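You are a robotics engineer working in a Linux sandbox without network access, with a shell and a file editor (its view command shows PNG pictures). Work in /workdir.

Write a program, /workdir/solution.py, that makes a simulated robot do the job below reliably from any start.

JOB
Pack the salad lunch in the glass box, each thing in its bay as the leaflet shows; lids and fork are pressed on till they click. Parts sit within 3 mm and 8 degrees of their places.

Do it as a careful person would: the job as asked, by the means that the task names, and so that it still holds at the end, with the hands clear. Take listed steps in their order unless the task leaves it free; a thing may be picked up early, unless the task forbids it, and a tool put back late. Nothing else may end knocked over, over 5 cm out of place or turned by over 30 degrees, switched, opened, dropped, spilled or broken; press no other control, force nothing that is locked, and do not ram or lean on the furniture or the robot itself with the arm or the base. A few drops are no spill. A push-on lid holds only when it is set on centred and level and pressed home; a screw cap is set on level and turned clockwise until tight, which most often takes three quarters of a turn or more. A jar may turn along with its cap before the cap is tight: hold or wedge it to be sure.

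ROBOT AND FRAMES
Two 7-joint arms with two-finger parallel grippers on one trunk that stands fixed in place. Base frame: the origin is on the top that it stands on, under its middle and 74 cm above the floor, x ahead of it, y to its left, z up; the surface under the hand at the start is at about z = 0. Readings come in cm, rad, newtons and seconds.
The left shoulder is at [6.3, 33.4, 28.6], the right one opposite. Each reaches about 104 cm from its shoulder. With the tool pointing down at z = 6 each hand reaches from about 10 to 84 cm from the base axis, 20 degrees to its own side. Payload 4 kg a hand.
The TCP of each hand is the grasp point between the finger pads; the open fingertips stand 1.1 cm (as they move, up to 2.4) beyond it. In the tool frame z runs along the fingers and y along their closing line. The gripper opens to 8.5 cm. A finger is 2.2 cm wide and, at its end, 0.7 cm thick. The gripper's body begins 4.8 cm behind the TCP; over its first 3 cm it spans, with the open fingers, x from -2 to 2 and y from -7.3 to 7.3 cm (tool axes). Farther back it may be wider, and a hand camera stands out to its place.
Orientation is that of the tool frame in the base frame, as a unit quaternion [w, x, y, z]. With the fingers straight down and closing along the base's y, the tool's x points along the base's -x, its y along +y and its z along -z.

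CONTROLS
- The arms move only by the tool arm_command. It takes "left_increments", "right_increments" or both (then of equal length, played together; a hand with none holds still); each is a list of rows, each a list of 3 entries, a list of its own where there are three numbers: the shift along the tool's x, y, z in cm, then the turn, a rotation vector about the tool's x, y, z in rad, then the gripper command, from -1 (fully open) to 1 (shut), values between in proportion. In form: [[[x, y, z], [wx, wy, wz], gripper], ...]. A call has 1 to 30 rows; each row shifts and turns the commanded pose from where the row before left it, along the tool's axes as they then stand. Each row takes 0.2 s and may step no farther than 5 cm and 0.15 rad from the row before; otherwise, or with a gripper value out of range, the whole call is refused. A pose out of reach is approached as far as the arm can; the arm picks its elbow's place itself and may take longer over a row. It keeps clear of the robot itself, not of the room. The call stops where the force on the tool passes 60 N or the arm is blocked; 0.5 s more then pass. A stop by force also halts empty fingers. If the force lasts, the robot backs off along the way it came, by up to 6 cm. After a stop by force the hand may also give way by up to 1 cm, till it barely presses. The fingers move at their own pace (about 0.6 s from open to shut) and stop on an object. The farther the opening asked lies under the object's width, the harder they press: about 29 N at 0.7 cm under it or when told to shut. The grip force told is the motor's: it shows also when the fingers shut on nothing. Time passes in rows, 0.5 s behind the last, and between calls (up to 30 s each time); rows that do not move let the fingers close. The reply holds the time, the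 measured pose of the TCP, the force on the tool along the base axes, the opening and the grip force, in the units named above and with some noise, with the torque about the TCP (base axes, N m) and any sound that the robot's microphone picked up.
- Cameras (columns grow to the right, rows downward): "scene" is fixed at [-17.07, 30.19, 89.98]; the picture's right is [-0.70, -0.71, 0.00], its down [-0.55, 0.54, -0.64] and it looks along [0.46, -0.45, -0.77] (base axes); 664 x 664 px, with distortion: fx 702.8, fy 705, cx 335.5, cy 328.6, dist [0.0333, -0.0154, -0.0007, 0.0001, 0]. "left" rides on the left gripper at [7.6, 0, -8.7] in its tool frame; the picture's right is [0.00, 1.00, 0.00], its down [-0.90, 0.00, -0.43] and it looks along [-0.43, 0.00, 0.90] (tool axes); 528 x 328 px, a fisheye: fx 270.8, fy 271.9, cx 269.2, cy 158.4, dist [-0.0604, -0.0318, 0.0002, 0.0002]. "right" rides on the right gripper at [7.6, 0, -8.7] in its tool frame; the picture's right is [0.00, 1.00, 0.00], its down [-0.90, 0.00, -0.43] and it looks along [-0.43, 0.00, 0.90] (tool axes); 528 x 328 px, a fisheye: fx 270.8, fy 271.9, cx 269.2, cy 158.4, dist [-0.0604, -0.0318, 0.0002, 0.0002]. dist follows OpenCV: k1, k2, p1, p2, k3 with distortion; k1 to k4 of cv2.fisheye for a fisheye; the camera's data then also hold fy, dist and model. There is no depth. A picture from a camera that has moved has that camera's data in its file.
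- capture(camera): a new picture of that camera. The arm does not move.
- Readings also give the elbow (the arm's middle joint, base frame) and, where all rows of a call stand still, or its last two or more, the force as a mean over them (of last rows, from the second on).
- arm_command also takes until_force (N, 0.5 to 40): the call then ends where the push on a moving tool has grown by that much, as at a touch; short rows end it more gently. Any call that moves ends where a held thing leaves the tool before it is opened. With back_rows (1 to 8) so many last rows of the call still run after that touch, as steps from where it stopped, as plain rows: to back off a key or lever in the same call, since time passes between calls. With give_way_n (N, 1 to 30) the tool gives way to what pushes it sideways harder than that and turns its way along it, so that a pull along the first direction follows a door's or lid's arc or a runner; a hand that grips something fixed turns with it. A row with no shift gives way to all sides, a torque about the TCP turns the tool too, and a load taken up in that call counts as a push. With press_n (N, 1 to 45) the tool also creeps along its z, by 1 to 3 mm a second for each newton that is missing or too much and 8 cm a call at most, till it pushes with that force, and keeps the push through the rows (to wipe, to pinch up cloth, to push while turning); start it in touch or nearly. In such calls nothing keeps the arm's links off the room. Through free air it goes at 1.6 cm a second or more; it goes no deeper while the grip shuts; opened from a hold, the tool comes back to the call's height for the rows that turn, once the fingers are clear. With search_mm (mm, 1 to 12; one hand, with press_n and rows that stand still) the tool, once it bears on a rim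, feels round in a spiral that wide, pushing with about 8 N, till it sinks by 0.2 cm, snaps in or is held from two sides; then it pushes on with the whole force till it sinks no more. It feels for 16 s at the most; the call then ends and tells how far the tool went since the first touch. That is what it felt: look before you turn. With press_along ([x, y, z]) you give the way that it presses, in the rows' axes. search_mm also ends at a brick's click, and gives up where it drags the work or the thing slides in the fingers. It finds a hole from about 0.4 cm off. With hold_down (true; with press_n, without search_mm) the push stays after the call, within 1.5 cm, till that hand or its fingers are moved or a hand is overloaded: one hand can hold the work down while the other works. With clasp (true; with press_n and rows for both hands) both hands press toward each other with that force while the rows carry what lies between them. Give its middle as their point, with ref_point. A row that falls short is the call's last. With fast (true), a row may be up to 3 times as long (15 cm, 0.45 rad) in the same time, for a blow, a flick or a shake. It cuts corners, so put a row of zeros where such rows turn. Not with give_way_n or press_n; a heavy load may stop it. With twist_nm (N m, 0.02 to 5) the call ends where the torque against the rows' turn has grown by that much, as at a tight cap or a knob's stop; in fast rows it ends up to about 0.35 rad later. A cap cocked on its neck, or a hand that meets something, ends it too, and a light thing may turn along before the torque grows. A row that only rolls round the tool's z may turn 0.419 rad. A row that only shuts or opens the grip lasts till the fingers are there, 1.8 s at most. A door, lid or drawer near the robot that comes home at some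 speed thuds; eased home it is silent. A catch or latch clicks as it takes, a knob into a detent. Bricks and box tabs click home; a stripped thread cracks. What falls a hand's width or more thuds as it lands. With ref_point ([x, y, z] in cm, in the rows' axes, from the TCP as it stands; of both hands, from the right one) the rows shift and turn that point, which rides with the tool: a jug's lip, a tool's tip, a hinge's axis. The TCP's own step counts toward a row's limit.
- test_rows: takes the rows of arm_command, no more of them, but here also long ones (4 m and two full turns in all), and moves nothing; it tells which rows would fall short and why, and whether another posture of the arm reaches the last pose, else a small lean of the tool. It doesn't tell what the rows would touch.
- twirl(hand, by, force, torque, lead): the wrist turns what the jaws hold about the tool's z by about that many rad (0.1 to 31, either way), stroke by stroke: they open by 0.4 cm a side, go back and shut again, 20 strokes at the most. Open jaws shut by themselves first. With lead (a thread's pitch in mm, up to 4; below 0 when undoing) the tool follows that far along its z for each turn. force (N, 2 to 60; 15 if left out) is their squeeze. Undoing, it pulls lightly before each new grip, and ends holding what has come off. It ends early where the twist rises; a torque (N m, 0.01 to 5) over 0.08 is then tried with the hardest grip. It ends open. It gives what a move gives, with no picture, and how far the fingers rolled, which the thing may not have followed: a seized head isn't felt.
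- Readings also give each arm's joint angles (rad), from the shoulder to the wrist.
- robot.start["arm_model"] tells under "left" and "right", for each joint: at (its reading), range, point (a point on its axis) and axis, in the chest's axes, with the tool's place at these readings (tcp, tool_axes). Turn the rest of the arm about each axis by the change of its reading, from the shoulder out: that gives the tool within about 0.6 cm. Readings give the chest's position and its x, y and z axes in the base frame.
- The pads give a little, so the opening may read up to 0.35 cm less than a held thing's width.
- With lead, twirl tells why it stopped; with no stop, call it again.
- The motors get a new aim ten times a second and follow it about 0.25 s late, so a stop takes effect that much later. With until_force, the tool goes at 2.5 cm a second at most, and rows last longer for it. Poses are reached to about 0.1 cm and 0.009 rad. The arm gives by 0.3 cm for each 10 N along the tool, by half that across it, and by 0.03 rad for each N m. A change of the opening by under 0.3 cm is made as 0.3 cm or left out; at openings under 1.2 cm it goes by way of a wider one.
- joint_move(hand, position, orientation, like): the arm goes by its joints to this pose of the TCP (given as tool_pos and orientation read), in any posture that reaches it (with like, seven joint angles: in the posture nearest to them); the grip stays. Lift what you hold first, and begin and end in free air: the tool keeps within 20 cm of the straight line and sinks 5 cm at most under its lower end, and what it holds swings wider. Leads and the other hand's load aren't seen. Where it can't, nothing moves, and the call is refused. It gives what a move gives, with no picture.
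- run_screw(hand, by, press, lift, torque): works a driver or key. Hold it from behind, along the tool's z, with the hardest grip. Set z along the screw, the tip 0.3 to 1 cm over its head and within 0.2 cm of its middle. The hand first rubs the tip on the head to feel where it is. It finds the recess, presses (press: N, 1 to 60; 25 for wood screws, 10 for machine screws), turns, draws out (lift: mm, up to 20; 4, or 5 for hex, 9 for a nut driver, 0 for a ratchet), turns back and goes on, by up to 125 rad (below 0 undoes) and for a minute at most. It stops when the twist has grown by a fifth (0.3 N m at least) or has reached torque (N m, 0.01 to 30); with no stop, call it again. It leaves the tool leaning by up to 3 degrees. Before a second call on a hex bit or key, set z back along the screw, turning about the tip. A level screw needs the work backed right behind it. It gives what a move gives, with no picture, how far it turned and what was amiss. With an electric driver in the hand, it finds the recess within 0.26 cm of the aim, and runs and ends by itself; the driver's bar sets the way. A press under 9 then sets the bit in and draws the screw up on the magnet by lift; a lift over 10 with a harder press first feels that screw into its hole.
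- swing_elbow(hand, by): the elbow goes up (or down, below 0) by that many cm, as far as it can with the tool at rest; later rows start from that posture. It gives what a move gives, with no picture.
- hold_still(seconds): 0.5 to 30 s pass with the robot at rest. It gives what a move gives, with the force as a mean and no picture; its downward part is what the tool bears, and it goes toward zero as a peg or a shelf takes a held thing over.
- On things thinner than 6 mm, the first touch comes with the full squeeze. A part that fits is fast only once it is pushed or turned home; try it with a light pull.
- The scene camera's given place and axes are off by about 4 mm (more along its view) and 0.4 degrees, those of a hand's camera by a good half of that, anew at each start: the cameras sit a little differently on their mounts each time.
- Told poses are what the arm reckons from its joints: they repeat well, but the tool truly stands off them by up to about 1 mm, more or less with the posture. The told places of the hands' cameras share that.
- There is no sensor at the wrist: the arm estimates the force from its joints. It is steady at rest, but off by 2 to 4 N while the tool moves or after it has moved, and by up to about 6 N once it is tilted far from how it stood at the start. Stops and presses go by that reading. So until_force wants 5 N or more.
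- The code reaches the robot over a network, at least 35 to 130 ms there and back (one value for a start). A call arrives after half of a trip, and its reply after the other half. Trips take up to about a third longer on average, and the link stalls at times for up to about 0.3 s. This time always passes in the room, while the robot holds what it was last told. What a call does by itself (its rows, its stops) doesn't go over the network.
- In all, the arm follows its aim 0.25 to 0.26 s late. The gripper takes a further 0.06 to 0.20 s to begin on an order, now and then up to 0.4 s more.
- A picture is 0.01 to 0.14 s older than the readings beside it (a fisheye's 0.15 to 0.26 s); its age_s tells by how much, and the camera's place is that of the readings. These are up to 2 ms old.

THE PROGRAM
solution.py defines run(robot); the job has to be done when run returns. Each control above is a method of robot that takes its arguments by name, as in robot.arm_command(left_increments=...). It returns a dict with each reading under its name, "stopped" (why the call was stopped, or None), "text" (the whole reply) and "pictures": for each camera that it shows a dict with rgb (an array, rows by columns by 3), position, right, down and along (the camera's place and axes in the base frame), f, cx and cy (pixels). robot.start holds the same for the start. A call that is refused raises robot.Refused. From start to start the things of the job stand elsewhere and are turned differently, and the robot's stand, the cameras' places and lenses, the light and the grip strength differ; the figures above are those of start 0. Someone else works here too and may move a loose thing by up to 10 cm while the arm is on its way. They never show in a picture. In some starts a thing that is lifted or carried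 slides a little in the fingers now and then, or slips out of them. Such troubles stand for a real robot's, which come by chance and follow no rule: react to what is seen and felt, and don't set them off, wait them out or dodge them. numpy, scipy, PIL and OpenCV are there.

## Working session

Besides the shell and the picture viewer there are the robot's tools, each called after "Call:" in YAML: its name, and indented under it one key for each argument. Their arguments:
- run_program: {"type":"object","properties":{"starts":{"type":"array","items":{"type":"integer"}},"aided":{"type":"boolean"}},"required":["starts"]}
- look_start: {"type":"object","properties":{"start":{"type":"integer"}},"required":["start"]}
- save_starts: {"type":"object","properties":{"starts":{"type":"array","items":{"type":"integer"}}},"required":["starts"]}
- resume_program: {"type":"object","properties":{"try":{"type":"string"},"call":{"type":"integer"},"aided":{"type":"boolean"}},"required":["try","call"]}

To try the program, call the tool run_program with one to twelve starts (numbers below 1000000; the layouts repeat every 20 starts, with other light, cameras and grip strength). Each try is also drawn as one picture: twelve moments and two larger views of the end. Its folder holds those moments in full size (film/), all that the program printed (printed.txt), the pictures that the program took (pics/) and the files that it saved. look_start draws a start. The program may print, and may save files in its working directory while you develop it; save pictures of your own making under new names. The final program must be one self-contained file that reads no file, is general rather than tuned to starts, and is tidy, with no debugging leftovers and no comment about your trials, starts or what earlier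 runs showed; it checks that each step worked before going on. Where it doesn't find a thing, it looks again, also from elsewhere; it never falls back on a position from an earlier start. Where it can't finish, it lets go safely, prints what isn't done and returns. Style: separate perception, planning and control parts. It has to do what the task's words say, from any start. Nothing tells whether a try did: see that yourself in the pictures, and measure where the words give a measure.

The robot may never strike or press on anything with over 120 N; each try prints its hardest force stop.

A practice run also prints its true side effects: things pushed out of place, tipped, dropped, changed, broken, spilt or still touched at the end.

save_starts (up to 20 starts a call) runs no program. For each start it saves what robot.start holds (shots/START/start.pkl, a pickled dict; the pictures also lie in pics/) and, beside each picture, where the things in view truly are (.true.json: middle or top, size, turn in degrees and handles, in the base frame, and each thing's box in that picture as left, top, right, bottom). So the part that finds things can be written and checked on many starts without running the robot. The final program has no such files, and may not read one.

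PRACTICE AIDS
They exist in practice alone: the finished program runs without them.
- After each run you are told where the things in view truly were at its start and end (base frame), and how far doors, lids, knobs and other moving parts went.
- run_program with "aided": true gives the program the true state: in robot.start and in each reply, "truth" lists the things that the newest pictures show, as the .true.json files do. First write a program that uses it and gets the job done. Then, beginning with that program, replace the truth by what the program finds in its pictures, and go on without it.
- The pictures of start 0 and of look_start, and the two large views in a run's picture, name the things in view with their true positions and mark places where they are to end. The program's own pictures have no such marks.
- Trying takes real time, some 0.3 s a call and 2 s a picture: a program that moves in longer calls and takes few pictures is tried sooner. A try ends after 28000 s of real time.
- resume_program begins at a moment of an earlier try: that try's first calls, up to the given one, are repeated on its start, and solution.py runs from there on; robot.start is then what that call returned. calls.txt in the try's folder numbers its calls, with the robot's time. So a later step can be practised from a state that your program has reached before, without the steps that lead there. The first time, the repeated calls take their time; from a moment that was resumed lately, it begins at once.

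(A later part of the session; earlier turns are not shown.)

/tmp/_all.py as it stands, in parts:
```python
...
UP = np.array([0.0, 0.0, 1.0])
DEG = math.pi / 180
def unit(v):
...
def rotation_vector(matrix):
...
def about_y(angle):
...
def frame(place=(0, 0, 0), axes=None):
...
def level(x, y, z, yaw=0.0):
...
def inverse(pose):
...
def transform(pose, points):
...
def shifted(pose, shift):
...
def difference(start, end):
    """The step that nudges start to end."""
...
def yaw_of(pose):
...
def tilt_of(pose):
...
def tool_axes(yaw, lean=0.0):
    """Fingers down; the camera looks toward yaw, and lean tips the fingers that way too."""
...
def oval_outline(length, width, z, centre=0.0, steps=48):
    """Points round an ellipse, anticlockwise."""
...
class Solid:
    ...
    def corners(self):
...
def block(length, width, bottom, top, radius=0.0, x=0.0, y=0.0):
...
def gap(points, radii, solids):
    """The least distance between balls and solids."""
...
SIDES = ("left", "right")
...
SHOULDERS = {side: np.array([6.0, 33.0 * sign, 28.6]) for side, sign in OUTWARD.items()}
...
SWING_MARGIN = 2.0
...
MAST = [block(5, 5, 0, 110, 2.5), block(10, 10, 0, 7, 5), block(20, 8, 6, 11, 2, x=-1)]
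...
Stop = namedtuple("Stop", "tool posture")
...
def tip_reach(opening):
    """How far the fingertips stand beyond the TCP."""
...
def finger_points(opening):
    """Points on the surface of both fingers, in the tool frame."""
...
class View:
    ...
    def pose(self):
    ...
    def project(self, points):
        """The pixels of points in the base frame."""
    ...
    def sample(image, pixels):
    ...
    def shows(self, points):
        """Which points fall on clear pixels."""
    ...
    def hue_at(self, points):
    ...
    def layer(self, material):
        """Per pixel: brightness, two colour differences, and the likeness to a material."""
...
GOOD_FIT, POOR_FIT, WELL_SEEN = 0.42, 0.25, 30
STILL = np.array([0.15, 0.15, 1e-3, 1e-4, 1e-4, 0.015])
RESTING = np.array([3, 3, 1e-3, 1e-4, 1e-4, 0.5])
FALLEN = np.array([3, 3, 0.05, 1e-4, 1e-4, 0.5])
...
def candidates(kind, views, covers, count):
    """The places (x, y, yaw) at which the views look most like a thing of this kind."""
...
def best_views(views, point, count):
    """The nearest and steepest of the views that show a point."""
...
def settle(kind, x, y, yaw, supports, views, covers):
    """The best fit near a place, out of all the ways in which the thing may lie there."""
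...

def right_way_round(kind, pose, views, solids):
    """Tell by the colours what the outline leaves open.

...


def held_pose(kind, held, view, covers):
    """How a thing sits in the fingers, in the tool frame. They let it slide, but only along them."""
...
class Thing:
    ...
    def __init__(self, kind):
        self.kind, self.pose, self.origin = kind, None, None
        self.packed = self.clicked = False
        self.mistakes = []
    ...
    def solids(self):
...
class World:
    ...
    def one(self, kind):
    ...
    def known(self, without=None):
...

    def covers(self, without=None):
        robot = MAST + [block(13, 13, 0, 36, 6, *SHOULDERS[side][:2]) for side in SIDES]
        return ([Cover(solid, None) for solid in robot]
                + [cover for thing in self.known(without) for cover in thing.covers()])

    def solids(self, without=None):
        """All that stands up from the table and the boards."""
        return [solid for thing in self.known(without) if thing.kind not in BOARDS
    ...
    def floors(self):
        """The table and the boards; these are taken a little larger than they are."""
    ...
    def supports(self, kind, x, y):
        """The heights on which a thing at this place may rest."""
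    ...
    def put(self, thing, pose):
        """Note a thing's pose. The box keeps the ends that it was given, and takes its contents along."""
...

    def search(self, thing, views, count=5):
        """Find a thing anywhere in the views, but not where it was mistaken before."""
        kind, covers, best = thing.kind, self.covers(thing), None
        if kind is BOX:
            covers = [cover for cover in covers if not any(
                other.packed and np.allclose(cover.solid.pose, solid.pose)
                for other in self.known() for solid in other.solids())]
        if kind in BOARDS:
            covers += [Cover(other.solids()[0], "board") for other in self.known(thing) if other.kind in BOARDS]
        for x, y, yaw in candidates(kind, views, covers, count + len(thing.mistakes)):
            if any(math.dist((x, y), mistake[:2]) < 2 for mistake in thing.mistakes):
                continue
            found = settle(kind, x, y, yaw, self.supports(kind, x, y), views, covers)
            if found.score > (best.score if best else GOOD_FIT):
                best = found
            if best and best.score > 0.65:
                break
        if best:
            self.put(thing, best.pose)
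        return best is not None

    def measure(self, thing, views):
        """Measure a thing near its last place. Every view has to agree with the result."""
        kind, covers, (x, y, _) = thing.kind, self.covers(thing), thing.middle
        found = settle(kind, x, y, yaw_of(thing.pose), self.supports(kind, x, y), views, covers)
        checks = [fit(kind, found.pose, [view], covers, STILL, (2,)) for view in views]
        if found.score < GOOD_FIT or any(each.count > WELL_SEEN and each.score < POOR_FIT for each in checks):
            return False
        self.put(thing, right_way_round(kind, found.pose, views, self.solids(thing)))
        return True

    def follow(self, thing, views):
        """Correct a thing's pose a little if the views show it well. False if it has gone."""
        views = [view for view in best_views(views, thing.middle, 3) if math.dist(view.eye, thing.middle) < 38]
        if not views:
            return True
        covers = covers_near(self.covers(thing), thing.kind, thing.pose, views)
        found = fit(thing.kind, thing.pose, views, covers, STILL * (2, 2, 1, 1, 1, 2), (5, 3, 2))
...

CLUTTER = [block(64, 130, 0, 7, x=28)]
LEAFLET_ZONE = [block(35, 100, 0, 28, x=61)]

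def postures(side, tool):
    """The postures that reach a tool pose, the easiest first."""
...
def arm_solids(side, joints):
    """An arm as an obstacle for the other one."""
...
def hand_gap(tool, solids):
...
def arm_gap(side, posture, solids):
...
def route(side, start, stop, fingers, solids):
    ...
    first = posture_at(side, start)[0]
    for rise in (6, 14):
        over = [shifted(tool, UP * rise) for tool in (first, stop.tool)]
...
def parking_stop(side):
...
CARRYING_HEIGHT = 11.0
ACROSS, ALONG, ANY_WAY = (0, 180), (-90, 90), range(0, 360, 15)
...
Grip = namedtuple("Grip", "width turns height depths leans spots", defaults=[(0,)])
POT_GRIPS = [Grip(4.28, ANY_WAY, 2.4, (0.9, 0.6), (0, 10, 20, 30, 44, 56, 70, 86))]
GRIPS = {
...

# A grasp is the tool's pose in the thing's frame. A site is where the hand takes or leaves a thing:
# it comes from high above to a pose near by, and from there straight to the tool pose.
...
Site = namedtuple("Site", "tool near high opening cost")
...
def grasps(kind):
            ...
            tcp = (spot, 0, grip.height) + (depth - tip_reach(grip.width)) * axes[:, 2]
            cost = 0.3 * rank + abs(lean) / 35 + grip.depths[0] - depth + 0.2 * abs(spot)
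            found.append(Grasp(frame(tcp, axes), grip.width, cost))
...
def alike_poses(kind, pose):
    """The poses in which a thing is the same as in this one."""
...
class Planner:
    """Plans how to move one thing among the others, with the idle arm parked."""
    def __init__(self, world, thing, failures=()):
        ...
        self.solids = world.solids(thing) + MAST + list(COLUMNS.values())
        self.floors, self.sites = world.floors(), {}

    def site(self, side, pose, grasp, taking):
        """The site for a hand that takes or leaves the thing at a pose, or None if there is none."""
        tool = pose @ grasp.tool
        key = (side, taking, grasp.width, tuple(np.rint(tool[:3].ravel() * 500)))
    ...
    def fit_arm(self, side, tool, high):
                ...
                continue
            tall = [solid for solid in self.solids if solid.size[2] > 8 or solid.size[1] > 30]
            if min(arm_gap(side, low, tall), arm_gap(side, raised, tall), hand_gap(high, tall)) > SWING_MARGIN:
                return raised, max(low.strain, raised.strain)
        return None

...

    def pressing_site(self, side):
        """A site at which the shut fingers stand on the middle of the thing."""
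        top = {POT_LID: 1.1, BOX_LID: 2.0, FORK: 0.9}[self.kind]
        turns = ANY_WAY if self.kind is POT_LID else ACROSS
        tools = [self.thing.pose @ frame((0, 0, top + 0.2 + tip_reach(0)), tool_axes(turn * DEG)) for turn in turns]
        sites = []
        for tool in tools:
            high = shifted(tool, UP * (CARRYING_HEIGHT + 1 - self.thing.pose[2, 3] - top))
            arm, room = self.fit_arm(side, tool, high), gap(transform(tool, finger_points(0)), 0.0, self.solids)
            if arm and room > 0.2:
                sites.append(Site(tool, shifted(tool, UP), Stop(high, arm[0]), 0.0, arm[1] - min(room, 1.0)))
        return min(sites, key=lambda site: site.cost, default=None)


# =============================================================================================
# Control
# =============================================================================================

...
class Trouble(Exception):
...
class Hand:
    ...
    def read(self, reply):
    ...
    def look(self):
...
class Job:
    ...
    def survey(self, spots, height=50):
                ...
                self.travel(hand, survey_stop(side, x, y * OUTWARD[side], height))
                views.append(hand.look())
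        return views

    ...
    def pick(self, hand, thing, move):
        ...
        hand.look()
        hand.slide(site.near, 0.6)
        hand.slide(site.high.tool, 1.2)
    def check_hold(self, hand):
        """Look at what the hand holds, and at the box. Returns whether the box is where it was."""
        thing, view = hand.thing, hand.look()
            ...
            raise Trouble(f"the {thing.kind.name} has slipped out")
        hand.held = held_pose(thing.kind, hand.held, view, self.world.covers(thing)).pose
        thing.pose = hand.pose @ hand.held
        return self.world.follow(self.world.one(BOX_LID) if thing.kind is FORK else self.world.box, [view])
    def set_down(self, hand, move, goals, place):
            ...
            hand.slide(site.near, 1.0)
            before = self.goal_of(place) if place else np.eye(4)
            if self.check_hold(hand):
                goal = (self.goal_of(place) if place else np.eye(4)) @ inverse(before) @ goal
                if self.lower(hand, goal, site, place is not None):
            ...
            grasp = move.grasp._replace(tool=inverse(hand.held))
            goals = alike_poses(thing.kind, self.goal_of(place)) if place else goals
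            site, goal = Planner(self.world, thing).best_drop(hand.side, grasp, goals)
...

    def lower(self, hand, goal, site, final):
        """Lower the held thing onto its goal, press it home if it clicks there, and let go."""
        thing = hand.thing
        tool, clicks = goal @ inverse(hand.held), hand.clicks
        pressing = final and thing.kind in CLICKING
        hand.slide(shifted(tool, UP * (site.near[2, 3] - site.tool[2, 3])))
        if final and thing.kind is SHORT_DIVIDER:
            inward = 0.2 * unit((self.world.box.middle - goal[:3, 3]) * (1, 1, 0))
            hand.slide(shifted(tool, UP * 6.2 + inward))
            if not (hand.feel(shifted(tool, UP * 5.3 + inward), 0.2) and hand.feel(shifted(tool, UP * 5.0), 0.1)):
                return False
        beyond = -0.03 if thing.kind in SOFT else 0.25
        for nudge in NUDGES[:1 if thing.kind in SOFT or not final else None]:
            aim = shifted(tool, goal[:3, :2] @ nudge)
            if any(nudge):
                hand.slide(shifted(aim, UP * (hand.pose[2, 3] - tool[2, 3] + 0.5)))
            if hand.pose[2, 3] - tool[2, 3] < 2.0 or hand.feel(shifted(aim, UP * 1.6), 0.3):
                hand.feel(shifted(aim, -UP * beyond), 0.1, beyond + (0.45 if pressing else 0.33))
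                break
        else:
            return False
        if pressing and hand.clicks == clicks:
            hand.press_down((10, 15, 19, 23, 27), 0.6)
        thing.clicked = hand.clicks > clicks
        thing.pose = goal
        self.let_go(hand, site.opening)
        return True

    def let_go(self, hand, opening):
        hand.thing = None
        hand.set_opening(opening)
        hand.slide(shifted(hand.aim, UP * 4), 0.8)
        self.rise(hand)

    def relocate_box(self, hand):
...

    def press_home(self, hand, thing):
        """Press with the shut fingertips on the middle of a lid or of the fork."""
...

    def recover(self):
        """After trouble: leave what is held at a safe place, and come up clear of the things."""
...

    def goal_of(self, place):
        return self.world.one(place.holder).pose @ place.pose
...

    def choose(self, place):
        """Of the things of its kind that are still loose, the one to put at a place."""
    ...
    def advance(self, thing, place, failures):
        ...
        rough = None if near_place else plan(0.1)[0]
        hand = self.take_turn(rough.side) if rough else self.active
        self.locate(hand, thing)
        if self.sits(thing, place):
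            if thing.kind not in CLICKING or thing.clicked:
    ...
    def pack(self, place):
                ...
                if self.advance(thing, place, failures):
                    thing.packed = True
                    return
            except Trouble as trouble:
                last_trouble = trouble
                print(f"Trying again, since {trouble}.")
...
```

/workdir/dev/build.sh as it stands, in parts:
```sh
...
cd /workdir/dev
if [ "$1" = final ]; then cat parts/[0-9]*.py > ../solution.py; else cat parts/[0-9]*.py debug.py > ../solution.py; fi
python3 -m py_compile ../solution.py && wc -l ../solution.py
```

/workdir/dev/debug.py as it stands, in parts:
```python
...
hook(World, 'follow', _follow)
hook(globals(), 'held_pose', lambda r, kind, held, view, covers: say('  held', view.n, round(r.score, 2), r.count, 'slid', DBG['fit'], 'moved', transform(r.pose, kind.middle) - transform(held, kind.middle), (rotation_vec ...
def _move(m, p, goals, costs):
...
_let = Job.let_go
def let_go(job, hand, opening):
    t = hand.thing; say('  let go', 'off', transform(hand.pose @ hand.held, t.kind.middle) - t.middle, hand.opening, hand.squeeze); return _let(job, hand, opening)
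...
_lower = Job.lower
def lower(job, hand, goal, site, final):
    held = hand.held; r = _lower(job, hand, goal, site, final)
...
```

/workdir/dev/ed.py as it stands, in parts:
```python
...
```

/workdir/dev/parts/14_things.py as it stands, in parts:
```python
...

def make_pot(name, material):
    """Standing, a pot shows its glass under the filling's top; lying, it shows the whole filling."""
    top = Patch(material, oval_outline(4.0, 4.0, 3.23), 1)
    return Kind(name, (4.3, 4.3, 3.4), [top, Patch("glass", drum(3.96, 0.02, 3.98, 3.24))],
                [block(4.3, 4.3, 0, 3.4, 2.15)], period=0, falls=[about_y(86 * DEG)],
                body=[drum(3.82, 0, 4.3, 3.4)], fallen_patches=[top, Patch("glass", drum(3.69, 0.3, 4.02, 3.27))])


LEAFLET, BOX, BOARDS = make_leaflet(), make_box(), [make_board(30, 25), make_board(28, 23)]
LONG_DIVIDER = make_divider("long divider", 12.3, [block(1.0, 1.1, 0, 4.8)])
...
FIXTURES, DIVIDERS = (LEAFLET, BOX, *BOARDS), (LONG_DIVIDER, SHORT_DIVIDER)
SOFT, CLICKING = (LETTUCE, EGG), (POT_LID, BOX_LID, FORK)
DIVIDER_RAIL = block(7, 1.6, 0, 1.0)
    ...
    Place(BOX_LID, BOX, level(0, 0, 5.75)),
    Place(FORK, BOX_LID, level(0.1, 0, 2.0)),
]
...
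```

```bash
cd /workdir/dev; cat > t18.py <<'E'
from lying import *
def ridge(v,p,kind,w=8):
    mid=transform(p,kind.middle); ax=p[:3,2]; s=unit(v.eye-mid); r=unit(s-(s@ax)*ax); b=np.cross(ax,r)
    zs=np.arange(-60,61)*.04; an=np.linspace(-.9,.9,25)[:,None,None]
    P=mid+zs[:,None]*ax+2.08*(np.cos(an)*r+np.sin(an)*b)
    im=v.sample(v.rgb.astype(np.float32),v.project(P))+5
    c=np.median(np.log((im[...,1]+im[...,2])/im[...,0]),0); c=np.convolve(c,np.ones(3)/3,'same')
    R=c[w:-w]-np.maximum(c[:-2*w],c[2*w:]); z=zs[w:-w]
    return R[z>1.15].max(),R[z<-1.15].max(),z[z>1.15][R[z>1.15].argmax()],s@ax
for run,kind,V,t,c in lying_sets():
    V=V[:4]
    for fl in (0,1):
        p=tp(kind,t,fl)
        for _ in range(2): p=fit(kind,p,V,c,FALLEN).pose
        print(run,fl,' | '.join('%.3f %.3f z%.1f f%.1f'%ridge(v,p,kind) for v in V))
E
python3 t18.py
```

```text
015_start4 0 0.005 0.011 z1.6 f0.3 | 0.039 0.015 z1.3 f-0.3 | 0.031 0.021 z1.5 f-0.2 | 0.014 0.001 z1.5 f0.5
015_start4 1 0.012 0.074 z1.8 f-0.2 | -0.001 0.035 z1.9 f0.4 | 0.005 0.037 z1.2 f0.3 | 0.143 0.003 z2.1 f-0.4
016_start4 0 0.008 0.004 z1.7 f0.2 | 0.049 0.016 z1.7 f0.4 | 0.019 0.008 z1.8 f-0.5 | 0.027 0.006 z1.8 f-0.2
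016_start4 1 0.014 0.047 z2.1 f-0.1 | 0.017 0.060 z2.1 f-0.3 | 0.005 0.017 z1.9 f0.6 | 0.009 0.038 z1.6 f0.3
017_start14 0 0.008 0.124 z1.6 f0.2 | 0.018 0.006 z1.7 f0.4 | 0.008 0.008 z1.8 f-0.3 | 0.013 -0.001 z1.8 f-0.4
017_start14 1 0.006 0.029 z1.8 f-0.0 | 0.107 0.104 z2.1 f-0.3 | 0.004 0.015 z1.2 f0.4 | 0.005 0.011 z1.4 f0.6
017_start11 0 0.059 0.011 z1.8 f-0.1 | 0.071 0.002 z1.8 f0.5 | 0.046 0.023 z1.8 f0.0 | 0.023 0.021 z2.1 f-0.5
017_start11 1 0.072 0.045 z2.1 f0.2 | 0.133 -0.017 z2.1 f-0.3 | 0.114 0.044 z2.1 f0.2 | 0.015 0.014 z2.1 f0.6
d4 0 0.083 0.014 z1.7 f0.1 | 0.004 0.114 z1.5 f0.5
d4 1 0.008 0.078 z2.0 f0.1 | 0.012 -0.009 z2.1 f-0.4
d14 0 0.029 0.024 z1.7 f-0.1 | 0.005 0.002 z1.5 f0.5
d14 1 0.009 0.037 z1.7 f0.2 | 0.009 0.079 z2.1 f-0.3
d11 0 0.058 0.124 z1.7 f0.3 | 0.089 0.132 z1.7 f0.3
d11 1 0.049 0.191 z2.1 f-0.2 | 0.131 0.175 z2.1 f-0.2
```

```bash
cd /workdir/dev; cat > t18.py <<'E'
from lying import *
from shp import samples,RUNS
SL=np.linspace(-.2,.2,21)
def taper(v,p,kind):
    mid=transform(p,kind.middle); ax=p[:3,2]; s=unit(v.eye-mid); b=unit(np.cross(ax,s))
    zs=np.linspace(-1.35,1.25,27); rs=np.arange(1.65,2.45,.035); out=[]
    for sg in (1,-1):
        P=mid+zs[:,None]*ax+sg*(rs[None,:,None]+SL[:,None,None]*zs)[...,None]*b
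        im=v.sample(v.layer('glass'),v.project(P).reshape(-1,len(zs),2))[...,:3].reshape(len(SL),len(rs),len(zs),3).mean(2)
        g=np.linalg.norm(im[:,2:]-im[:,:-2],axis=-1)/(im[...,0].mean()+10)
        out.append((g**2).sum(1))
    return out
def est(V,p,kind):
    r=[]
    for v in V:
        a,b=taper(v,p,kind); r.append((SL[a.argmax()]+SL[b.argmax()])/2)
    return np.array(r)
for run,kind,V,t,c in lying_sets():
    V=V[:4]; o=[]
    for fl in (0,1):
        p=tp(kind,t,fl)
        for _ in range(2): p=fit(kind,p,V,c,FALLEN).pose
        o.append(est(V,p,kind))
    print(run,*o)
for run,ns in (('016_start4',(72,73,74,75)),('016_start4',(78,79)),('016_start4',(82,83)),('017_start14',(59,60)),('017_start14',(64,65))):
    V=[vload(run,n) for n in ns]; t=truth_of(V[0],DRESSING,np.zeros(3)); print('upside',est(V,fit(DRESSING,tpose(t),V,[],RESTING).pose,DRESSING))
print('upright',[est(V,fit(DRESSING,p,V,[],RESTING).pose,DRESSING).round(2).tolist() for _,V,p,c in samples(DRESSING,[])])
E
python3 t18.py
```

```text
015_start4 [0.07 0.05 0.05 0.06] [-0.07 -0.06 -0.05 -0.07]
016_start4 [0.05 0.04 0.09 0.06] [-0.07 -0.03  0.04 -0.06]
017_start14 [ 0.08  0.05  0.05 -0.04] [-0.09 -0.06 -0.06  0.05]
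017_start11 [0.07 0.03 0.08 0.07] [-0.05 -0.02 -0.1  -0.08]
d4 [0.06 0.02] [-0.07 -0.17]
d14 [0.06 0.1 ] [-0.07 -0.11]
d11 [0.07 0.06] [-0.05 -0.03]
upside [0.06 0.12 0.13 0.12]
upside [-0.03  0.06]
upside [-0.1   0.09]
upside [-0.15  0.06]
upside [-0.05 -0.03]
upright [[-0.04, 0.07], [0.09, 0.05], [0.04, 0.03], [0.08, 0.06], [0.06, 0.05], [0.06, 0.05], [0.06, 0.05], [0.08, 0.06], [0.08, 0.06], [0.08, 0.07], [0.07, 0.08], [-0.01, 0.06], [0.08, 0.06], [0.08, 0.06], [0.09, 0.07]]
```

```bash
cd /workdir/dev; python3 - <<'E'
from ed import *
between('14','def make_pot','LEAFLET, BOX,','''def make_pot(name, material):
    """Standing, a pot shows its glass under the filling's top; lying, it shows the whole filling."""
    standing = [Patch(material, oval_outline(4.0, 4.0, 3.23), 1), Patch("glass", drum(3.96, 0.02, 3.98, 3.24))]
    lying = [Patch(material, oval_outline(4.0, 4.0, 3.1), 1), Patch("glass", drum(3.7, 0.1, 4.02, 3.1))]
    return Kind(name, (4.3, 4.3, 3.4), standing, [block(4.3, 4.3, 0, 3.4, 2.15)], period=0,
                falls=[about_y(86 * DEG)], body=[drum(3.82, 0, 4.3, 3.4)], fallen_patches=lying)


''')
between('23','def right_way_round',None,'''def taper(pose, view):
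    """By how much the radius of a lying pot grows with each cm along its axis, going by its sides."""
    middle, axis = transform(pose, BACON.middle), pose[:3, 2]
    across = unit(np.cross(axis, view.eye - middle))
    along, slopes = np.linspace(-1.3, 1.3, 27), np.linspace(-0.2, 0.2, 21)
    radii = np.arange(1.65, 2.45, 0.035)[:, None] + slopes[:, None, None] * along
    found = []
    for side in (-1, 1):
        pixels = view.project(middle + along[:, None] * axis + side * radii[..., None] * across)
        lines = np.array([view.sample(view.layer("glass"), each).mean(1)[:, :3] for each in pixels])
        found.append(slopes[((lines[:, 2:] - lines[:, :-2]) ** 2).sum((1, 2)).argmax()])
    return np.mean(found)


def right_way_round(kind, pose, views):
    """Settle what the outline leaves open: the lettuce has its core toward -y, a pot widens upward."""
    middle = transform(pose, kind.middle)
    views = [view for view in views if view.shows(middle)]
    if kind is LETTUCE:
        rim, core = (transform(pose, oval_outline(2.6, 0.8, 3.8, steps=12) + (0, y, 0)) for y in (1.2, -1.0))
        if sum(view.hue_at(rim) - view.hue_at(core) for view in views) < 0:
            return pose @ level(0, 0, 0, math.pi)
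    if kind in POTS and has_fallen(pose) and sum(np.clip(taper(pose, view), -0.06, 0.06) for view in views) < 0:
        return fit(kind, frame(middle) @ level(0, 0, 0, math.pi) @ frame(-middle) @ pose, views, [], FALLEN).pose
    return pose


def share_in_sight(kind, pose, views, covers):
    """How much of a thing's outline is not hidden behind others."""
    views = best_views(views, transform(pose, kind.middle), 4)
    seen, whole = (fit(kind, pose, views, each, STILL, (2,)).count for each in (covers, []))
    return seen / max(whole, 1)


def centred(kind, held, planned):
    """How a thing sits in the tool frame once the pads have squared it up between them."""
    middle = transform(held, kind.middle)
    pitch = rotation_vector(held[:3, :3] @ planned[:3, :3].T)[1]
    axes = about_y(pitch) @ planned[:3, :3]
    return frame(middle * (1, 0, 1) - axes @ kind.middle, axes)
''')
sub('14','SOFT, CLICKING = (LETTUCE, EGG), (POT_LID, BOX_LID, FORK)','SOFT, POTS, CLICKING = (LETTUCE, EGG), (DRESSING, BACON), (POT_LID, BOX_LID, FORK)')
sub('14','level(0.1, 0, 2.0)','level(0.05, 0, 2.0)')
between('25','    def covers(self, without=None):','    def solids(self, without','''    def covers(self, without=None):
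        """What may hide a thing. The box's contents are left out while the box itself is sought."""
        robot = MAST + [block(13, 13, 0, 36, 6, *SHOULDERS[side][:2]) for side in SIDES]
        return ([Cover(solid, None) for solid in robot]
                + [cover for thing in self.known(without) for cover in thing.covers()])

'''.replace('''        """What may hide a thing. The box's contents are left out while the box itself is sought."""\n''',''))
between('25','    def search(','    def follow(','''    def search(self, thing, views, count=5):
        """Find a thing anywhere in the views, but not where it was mistaken before."""
        kind, covers, best, best_merit = thing.kind, self.covers(thing), None, 0.0
        if thing is self.box:
            covers = [cover for other in self.known(thing) if not other.packed for cover in other.covers()]
        if kind in BOARDS:
            covers += [Cover(other.solids()[0], "board") for other in self.known(thing) if other.kind in BOARDS]
        for x, y, yaw in candidates(kind, views, covers, count + len(thing.mistakes)):
            if any(math.dist((x, y), mistake[:2]) < 2 for mistake in thing.mistakes):
                continue
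            found = settle(kind, x, y, yaw, self.supports(kind, x, y), views, covers)
            merit = found.score * min(share_in_sight(kind, found.pose, views, covers) + 0.15, 1)
            if found.score > GOOD_FIT and merit > best_merit:
                best, best_merit = found, merit
            if best_merit > 0.65:
                break
        if best:
            self.put(thing, best.pose)
        return best is not None

    def measure(self, thing, views):
        """Measure a thing near its last place. Every view has to agree with the result.

        A thing that the hand has just set down is most likely as it was left.
        """
        kind, covers, (x, y, _) = thing.kind, self.covers(thing), thing.middle
        found = settle(kind, x, y, yaw_of(thing.pose), self.supports(kind, x, y), views, covers)
        if thing.handled:
            as_left = fit(kind, thing.pose, views, covers, RESTING, (5, 3, 2, 2))
            found = as_left if as_left.score > max(found.score - 0.1, GOOD_FIT) else found
        checks = [fit(kind, found.pose, [view], covers, STILL, (2,)) for view in views]
        if found.score < GOOD_FIT or any(each.count > WELL_SEEN and each.score < POOR_FIT for each in checks):
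            return False
        self.put(thing, right_way_round(kind, found.pose, views))
        return True

''')
sub('25','self.packed = self.clicked = False','self.handled = self.packed = self.clicked = False')
sub('41','for rise in (6, 14):','for rise in (6, 14, 24):')
between('43','POT_GRIPS = ','# A grasp is','''POT_GRIPS = [Grip(4.28, ANY_WAY, 2.4, (1.1, 0.9, 0.6), (0, 10, 20, 30, 44, 56, 70, 86))]
GRIPS = {
    LONG_DIVIDER: [Grip(1.1, ACROSS, 4.0, (1.7, 1.0), (0, 10, 20)),
                   Grip(0.3, ACROSS, 4.0, (1.7, 1.0), (0, 10, 20), (-2.0, 2.0))],
    SHORT_DIVIDER: [Grip(0.3, ACROSS, 4.0, (1.7, 1.0), (0, 10, 20))],
    LETTUCE: [Grip(5.45, ALONG, 3.1, (1.5, 1.1, 0.8, 0.5), (0, 10, 20, 30)),
              Grip(4.95, ACROSS, 3.0, (1.6, 1.0), (0, 15, 30))],
    EGG: [Grip(5.49, ALONG, 2.0, (0.7, 0.5, 0.35), (0, 10, 20, 30)),
          Grip(4.3, ACROSS, 2.0, (1.1, 0.8, 0.5), (0, 15, 30))],
    DRESSING: POT_GRIPS,
    BACON: POT_GRIPS,
    POT_LID: [Grip(4.93, ANY_WAY, 0.9, (0.7, 0.5, 0.3, 0.15), (0, 8, 16, 24, 32))],
    BOX_LID: [Grip(2.4, ACROSS, 1.8, (0.62, 0.45, 0.3), (0, 8, 16))],
    FORK: [Grip(1.4, ACROSS, 0.7, (0.53, 0.38, 0.22), (0, 8, 16, 24), (-0.8,)),
           Grip(1.4, ACROSS, 0.7, (0.53, 0.38, 0.22), (0, 8, 16, 24), (-2.0, 1.5))],
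}

''')
sub('43','+ grip.depths[0] - depth + 0.2 * abs(spot)','+ grip.depths[0] - depth + 0.4 * abs(spot)')
sub('43','''            tall = [solid for solid in self.solids if solid.size[2] > 8 or solid.size[1] > 30]
            if min(arm_gap(side, low, tall), arm_gap(side, raised, tall), hand_gap(high, tall)) > SWING_MARGIN:
                return raised, max(low.strain, raised.strain)
''','''            tall = self.tall[side]
            if min(arm_gap(side, low, tall), arm_gap(side, raised, tall), hand_gap(high, tall)) > SWING_MARGIN:
                return raised, max(low.strain, raised.strain) + 0.03 * max(reach_to(side, tool[:3, 3]) - HANDY, 0)
''')
sub('43','''        self.floors, self.sites = world.floors(), {}
''','''        self.floors, self.sites = world.floors(), {}
        tall = [solid for solid in self.solids if solid.corners()[:, 2].max() > CARRYING_HEIGHT]
        self.tall = {side: tall + arm_solids(other, parking_stop(other).posture.joints)[:4]
                     for side, other in zip(SIDES, SIDES[::-1])}
''')
sub('41','def postures(side, tool):','''def reach_to(side, point):
    return math.dist(point[:2], SHOULDERS[side][:2])


def postures(side, tool):''')
sub('41','CLUTTER = [','HANDY = 56.0\nCLUTTER = [')
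between('43','    def pressing_site',None,'''    def pressing_site(self, side):
        """A site at which the shut fingers stand on the middle of the thing."""
        top = transform(self.thing.pose, (0, 0, {POT_LID: 1.1, BOX_LID: 2.0, FORK: 0.9}[self.kind]))
        sites = []
        for turn, lean in itertools.product(ANY_WAY, (0, -8, 8, -16, 16)):
            axes = tool_axes(yaw_of(self.thing.pose) + turn * DEG, lean * DEG)
            lowest = min(finger_points(0) @ axes.T, key=lambda point: point[2])
            tip = lowest * UP + (tip_reach(0) * axes[:, 2] if not lean else lowest - lowest @ axes[:, 1] * axes[:, 1]) * (1, 1, 0)
            tool = frame(top + 0.2 * UP - tip, axes)
            high = shifted(tool, UP * (CARRYING_HEIGHT + 1 - top[2]))
            fingers = transform(tool, finger_points(0))
            arm, room = self.fit_arm(side, tool, high), min(gap(fingers, 0.0, self.solids), hand_gap(tool, self.solids))
            if arm and room > 0.3 and gap(fingers, 0.0, self.thing.solids()) > 0.15:
                cost = arm[1] + abs(lean) / 16 - min(room, 1.0) + 0.2 * abs(math.sin(turn * DEG))
                sites.append(Site(tool, shifted(tool, UP), Stop(high, arm[0]), 0.0, cost))
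        return min(sites, key=lambda site: site.cost, default=None)
'''.replace('''            lowest = min(finger_points(0) @ axes.T, key=lambda point: point[2])
            tip = lowest * UP + (tip_reach(0) * axes[:, 2] if not lean else lowest - lowest @ axes[:, 1] * axes[:, 1]) * (1, 1, 0)
            tool = frame(top + 0.2 * UP - tip, axes)
''','''            tool = frame(top + 0.2 * UP - axes @ (1.1 * np.sign(lean), 0, tip_reach(0)), axes)
'''))
sub('70','''        hand.look()
        hand.slide(site.near, 0.6)''','''        hand.slide(site.near, 0.6)''')
sub('70','''        hand.held = held_pose(thing.kind, hand.held, view, self.world.covers(thing)).pose
''','')
sub('70','''"""Look at what the hand holds, and at the box. Returns whether the box is where it was."""''','''"""Make sure that the hand still holds its thing. Returns whether the box is where it was."""''')
between('70','    def lower(','    def let_go','''    def lower(self, hand, goal, site, final):
        """Lower the held thing onto its goal, press it home if it clicks there, and let go.

        A thing that has slid down in the fingers meets its support early; soft ones slide back.
        """
        thing = hand.thing
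        tool, clicks = goal @ inverse(hand.held), hand.clicks
        pressing = final and thing.kind in CLICKING and not thing.clicked
        hand.slide(shifted(tool, UP * (site.near[2, 3] - site.tool[2, 3])))
        if final and thing.kind is SHORT_DIVIDER:
            inward = 0.2 * unit((self.world.box.middle - goal[:3, 3]) * (1, 1, 0))
            hand.slide(shifted(tool, UP * 7.0 + inward))
            if not (hand.feel(shifted(tool, UP * 5.3 + inward), 0.2) and hand.feel(shifted(tool, UP * 5.0), 0.1)):
                return False
        early = 0.55 if pressing else 1.6
        for nudge in NUDGES if final and thing.kind not in SOFT else NUDGES[:1]:
            aim = shifted(tool, goal[:3, :2] @ nudge)
            if any(nudge):
                hand.slide(shifted(aim, UP * (hand.pose[2, 3] - tool[2, 3] + 0.5)))
            if hand.feel(shifted(aim, UP * early), 0.3, 0.05):
                break
        else:
            return False
        hand.feel(shifted(aim, UP * (0.03 if thing.kind in SOFT else -0.6)), 0.1, 0.75)
        if final and hand.pose[2, 3] < aim[2, 3] - 0.4:
            return False
        if pressing and hand.clicks == clicks:
            hand.press_down((10, 15, 19, 23, 27), 0.25)
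        thing.pose, thing.handled = goal, True
        self.let_go(hand, site.opening)
        thing.clicked |= pressing and hand.clicks > clicks
        return True

''')
between('70','    def press_home','    def recover','''    def press_home(self, thing):
        """Press with the shut fingertips on the middle of a lid or of the fork."""
        planner = Planner(self.world, thing)
        sites = {side: site for side in SIDES if (site := planner.pressing_site(side))}
        if not sites:
            raise Trouble(f"the fingers cannot reach the top of the {thing.kind.name}")
        side = min(sites, key=lambda side: sites[side].cost + 0.3 * (side != self.active.side))
        hand, site = self.take_turn(side), sites[side]
        hand.set_opening(0)
        self.travel(hand, site.high)
        clicks = hand.clicks
        if not (hand.feel(site.near, 1.0) and hand.feel(shifted(site.tool, -UP * 0.7), 0.1, 1.2)):
            raise Trouble(f"the fingers met something above the {thing.kind.name}")
        hand.press_down((15, 22, 29, 36), 0.5)
        hand.slide(shifted(hand.aim, UP * 3), 0.8)
        self.rise(hand)
        thing.clicked = hand.clicks > clicks

''')
between('70','    def goal_of','    def choose','''    def goal_of(self, place, thing=None):
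        """Where a place is now. A pot lid that has clicked on takes its pot to the pot's own place."""
        if thing and thing.clicked and place.holder in POTS:
            return self.goal_of(next(step for step in LEAFLET_STEPS if step.kind is place.holder)) @ place.pose
        return self.world.one(place.holder).pose @ place.pose

    def sits(self, thing, place):
        """Whether the thing was last seen at its place."""
        kind, goal = thing.kind, self.goal_of(place, thing)
        off = transform(inverse(goal), thing.middle) - kind.middle
        turns = [np.linalg.norm(difference(pose, thing.pose)[3:]) for pose in alike_poses(kind, goal)]
        turn = min(turns) if kind.period else tilt_of(thing.pose)
        slack = 3 if thing.clicked and kind is not POT_LID else 1
        return (np.linalg.norm(off[:2]) < slack * PLACE_TOLERANCE and abs(off[2]) < slack * 0.35
                and turn < slack * TURN_TOLERANCE)

''')
sub('70','before = self.goal_of(place) if place','before = self.goal_of(place, thing) if place')
sub('70','goal = (self.goal_of(place) if place','goal = (self.goal_of(place, thing) if place')
sub('70','alike_poses(thing.kind, self.goal_of(place))','alike_poses(thing.kind, self.goal_of(place, thing))')
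sub('70','''        hand = self.take_turn(rough.side) if rough else self.active
        self.locate(hand, thing)
''','''        side = rough.side if rough else self.active.side
        if reach_to(side, thing.middle) > HANDY:
            side = min(SIDES, key=lambda side: reach_to(side, thing.middle))
        self.locate(self.take_turn(side), thing)
''')
sub('70','''                return True
            self.press_home(hand, thing)
''','''                return True
            self.press_home(thing)
''')
sub('70','''                    thing.packed = True
''','''                    thing.packed = True
                    if thing.kind is BOX_LID and thing.pose[:3, 0] @ self.world.box.pose[:3, 0] < 0:
                        thing.pose = thing.pose @ level(0, 0, 0, math.pi)
''')
s=open('debug.py').read()
i=s.index("hook(globals(), 'held_pose'"); j=s.index('\n',i); s=s[:i]+s[j+1:]
open('debug.py','w').write(s)
E
python3 - <<'E'
exec(open('/workdir/dev/lib.py').read())
for l in (-16,16):
    a=tool_axes(0,l*DEG); P=finger_points(0)@a.T; print(l,P[P[:,2].argmin()], a@(1.1*np.sign(l),0,tip_reach(0)))
E
```

```text
-16 [ 0.39   0.    -2.631] [ 0.39   0.    -2.631]
16 [-0.39   0.    -2.631] [-0.39   0.    -2.631]
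```

```bash
cd /workdir/dev; ls; wc -l parts/*.py; cat build.sh; cat ed.py; cat par.sh; cat debug.py
```

```text
ba0.py
base.py
base2.py
build.sh
cal0L.npy
cal0L5.npy
collect.py
data
debug.py
e1.py
e2.py
e3.py
e4.py
e5.py
e6.py
e7.py
ed.py
g.py
leaf.py
lib.py
lying.py
m1.py
mk.sh
mont.py
moves.py
panels.pkl
par.sh
parts
shp.py
slips.py
t1.py
t10.py
t11.py
t12.py
t13.py
t14.py
t15.py
t16.py
t17.py
t18.py
t2.py
t3.py
t4.py
t5.py
t6.py
t7.py
t8.py
t9.py
vl.py
x1.py
  166 parts/10_geometry.py
  112 parts/12_robotmodel.py
  135 parts/14_things.py
  112 parts/20_views.py
  122 parts/22_fit.py
  153 parts/23_search.py
  121 parts/25_world.py
  113 parts/41_paths.py
  193 parts/43_grasps.py
  116 parts/60_hand.py
  379 parts/70_job.py
 1722 total
#!/bin/bash
cd /workdir/dev
if [ "$1" = final ]; then cat parts/[0-9]*.py > ../solution.py; else cat parts/[0-9]*.py debug.py > ../solution.py; fi
python3 -m py_compile ../solution.py && wc -l ../solution.py
def sub(f,a,b):
    import glob
    f=glob.glob(f'/workdir/dev/parts/{f}*.py')[0] if f[0].isdigit() else f
    s=open(f).read(); assert s.count(a)>=1,(f,a); open(f,'w').write(s.replace(a,b))
def between(f,a,b,new):
    import glob
    f=glob.glob(f'/workdir/dev/parts/{f}*.py')[0] if f[0].isdigit() else f
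    s=open(f).read(); i=s.index(a); j=s.index(b,i+1) if b else len(s); open(f,'w').write(s[:i]+new+s[j:])
#!/bin/bash
export OMP_NUM_THREADS=1
(python3 $1 0 1 2 3 4 5 6 7 8 9 > /tmp/o1 2>&1 &  python3 $1 10 11 12 13 14 15 16 17 18 19 > /tmp/o2 2>&1; wait); cat /tmp/o1 /tmp/o2


# ---- development hooks (never part of the final program) ----
import pickle, time, traceback, sys, zlib
np.set_printoptions(precision=2, suppress=True, linewidth=200)
DBG = dict(truth=[], n=0, job=None, t=0.0)
TNAME = {BOX: 'glass lunch box', LONG_DIVIDER: 'long divider', SHORT_DIVIDER: 'short divider', LETTUCE: 'lettuce chunk', EGG: 'boiled egg half',
         DRESSING: 'dressing pot', BACON: 'bacon pot', POT_LID: 'pot lid', BOX_LID: 'lunch box lid', FORK: 'travel fork'}
LOG = open('log.txt', 'w'); _print = print
def say(*a): _print(f"#{DBG['calls']}", *a, flush=True, file=LOG)
def print(*a):
    say('>>', *a)
    if 'Trying' not in a[0]: _print(*a)
def vs_truth(kind, pose):
    ts = [t for t in DBG['truth'] if t['name'] == TNAME.get(kind)]
    if not ts or pose is None: return ''
    mid = transform(pose, kind.middle); t = min(ts, key=lambda t: np.linalg.norm(mid - t['centre']))
    dy = wrapped(yaw_of(pose) - t['yaw'] * DEG, 2 * math.pi if kind in (FORK, EGG, LETTUCE) else math.pi) / DEG * (kind.period > 0)
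    return f"err {mid - t['centre']} y{dy:.0f} t{tilt_of(pose) / DEG:.0f}/{t['tilt']}"
class Spy:
    def __init__(s, robot): s.r = robot; s.start = robot.start; s.Refused = robot.Refused; DBG['calls'] = 0
    def __getattr__(s, name):
        def f(**kw):
            DBG['calls'] += 1
            rep = getattr(s.r, name)(**kw)
            DBG['t'] = rep.get('time', DBG['t'])
            if name == 'capture': DBG['truth'] = rep.get('truth') or []; DBG['pic'] = rep['pictures'][kw['camera']]
            for l in rep['text'].split('\n'):
                if l.startswith('heard') or (l.startswith('stopped') and 'as much as was asked' not in l) or 'out of reach' in l: say('  !', name, l[:130])
            return rep
        return f
def hook(owner, name, after):
    old = owner[name] if isinstance(owner, dict) else getattr(owner, name)
    def new(*a, **k):
        t0 = time.process_time(); r = old(*a, **k); DBG['dt'] = time.process_time() - t0
        after(r, *a, **k); return r
    if isinstance(owner, dict): owner[name] = new
    else: setattr(owner, name, new)
def _look(view, hand):
    DBG['n'] += 1; view.n = DBG['n']; w = DBG['job'].world
    pic = dict(DBG['pic']); pic['rgb'] = cv2.imencode('.png', pic['rgb'])[1]
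    pickle.dump(dict(pic=pic, side=hand.side, tool=view.tool, opening=view.opening, joints=hand.joints, truth=DBG['truth'], offset=hand.camera.offset, white=hand.camera.white,
                     things=[(t.pose, t.packed) for t in w.things], held=hand.held if hand.thing else None, holding=w.things.index(hand.thing) if hand.thing else None,
                     caller=[f.name for f in traceback.extract_stack()[-5:-2]]), open(f"v{view.n:03d}.pkl", 'wb'))
hook(Hand, 'look', _look)
ids = lambda views: [v.n for v in views]
hook(World, 'search', lambda r, w, t, views, *a: (not r or DBG.get('ready') or (DBG['truth'] and 0)) and say('search', t.kind.name, r, ids(views)[-3:], t.middle if r else '', vs_truth(t.kind, t.pose)))
hook(Job, 'get_ready', lambda r, j: (DBG.update(ready=1), say('ready', [h.camera.offset.round(3) for h in j.hands.values()])))
hook(globals(), 'settle', lambda r, *a: DBG.update(score=(round(r.score, 2), r.count)))
hook(globals(), 'fit', lambda r, *a, **k: DBG.update(fit=(round(r.score, 2), r.count), fitpose=r.pose))
hook(World, 'measure', lambda r, w, t, views: say('measure', t.kind.name, r, ids(views), DBG['score'], t.middle, vs_truth(t.kind, t.pose)))
def _follow(r, w, t, views):
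    if not r or (t.kind in (BOX, BOX_LID) and len(views) == 1 and DBG['job'].active.thing): say('  follow', t.kind.name, r, ids(views), DBG['fit'], vs_truth(t.kind, t.pose))
hook(World, 'follow', _follow)
def _move(m, p, goals, costs):
    if m is None: say('plan', p.kind.name, None, f"{DBG['dt']:.1f}s")
    elif max(costs.values()) > .3: say('plan', p.kind.name, m.side, 'final' if any(m.goal is g for g in goals) else f'stage {m.goal[:3,3]} t{tilt_of(m.goal)/DEG:.0f}', f"cost {m.grasp.cost:.1f}+{m.pick.cost:.1f}+{m.drop.cost:.1f} lean {math.acos(-m.pick.tool[2,2])/DEG:.0f}/{math.acos(min(1,-m.drop.tool[2,2]))/DEG:.0f} open {m.pick.opening:.1f}/{m.drop.opening:.1f} {DBG['dt']:.1f}s")
hook(Planner, 'next_move', _move)
hook(Hand, 'close_on', lambda r, h, w, g: say('  grip', r, h.opening, h.squeeze, 'last look', DBG['n'], DBG['fit'], vs_truth(DBG['thing'].kind, DBG['thing'].pose)))
hook(Hand, 'slide', lambda r, h, t, *a: r or say('    touch', h.pose[:3, 3] - t[:3, 3], f'z {h.pose[2,3]:.2f}'))
hook(Hand, 'press_down', lambda r, h, f, t: say('  press', r, h.pose[:3, 3]))
_pick = Job.pick
def pick(job, hand, thing, move):
    DBG['thing'] = thing; return _pick(job, hand, thing, move)
Job.pick = pick
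_let = Job.let_go
def let_go(job, hand, opening):
    t = hand.thing; say('  let go', 'off', transform(hand.pose @ hand.held, t.kind.middle) - t.middle, hand.opening, hand.squeeze); return _let(job, hand, opening)
Job.let_go = let_go
_lower = Job.lower
def lower(job, hand, goal, site, final):
    held = hand.held; r = _lower(job, hand, goal, site, final)
    if not r: say('  lower blocked at', (hand.pose @ held)[:3, 3] - goal[:3, 3])
    return r
Job.lower = lower
def run(robot):
    job = DBG['job'] = Job(Spy(robot))
    try: job.run()
    except Exception: traceback.print_exc(file=sys.stdout); traceback.print_exc(file=LOG)
    say('pictures', DBG['n'], 'cpu', round(time.process_time()))
```

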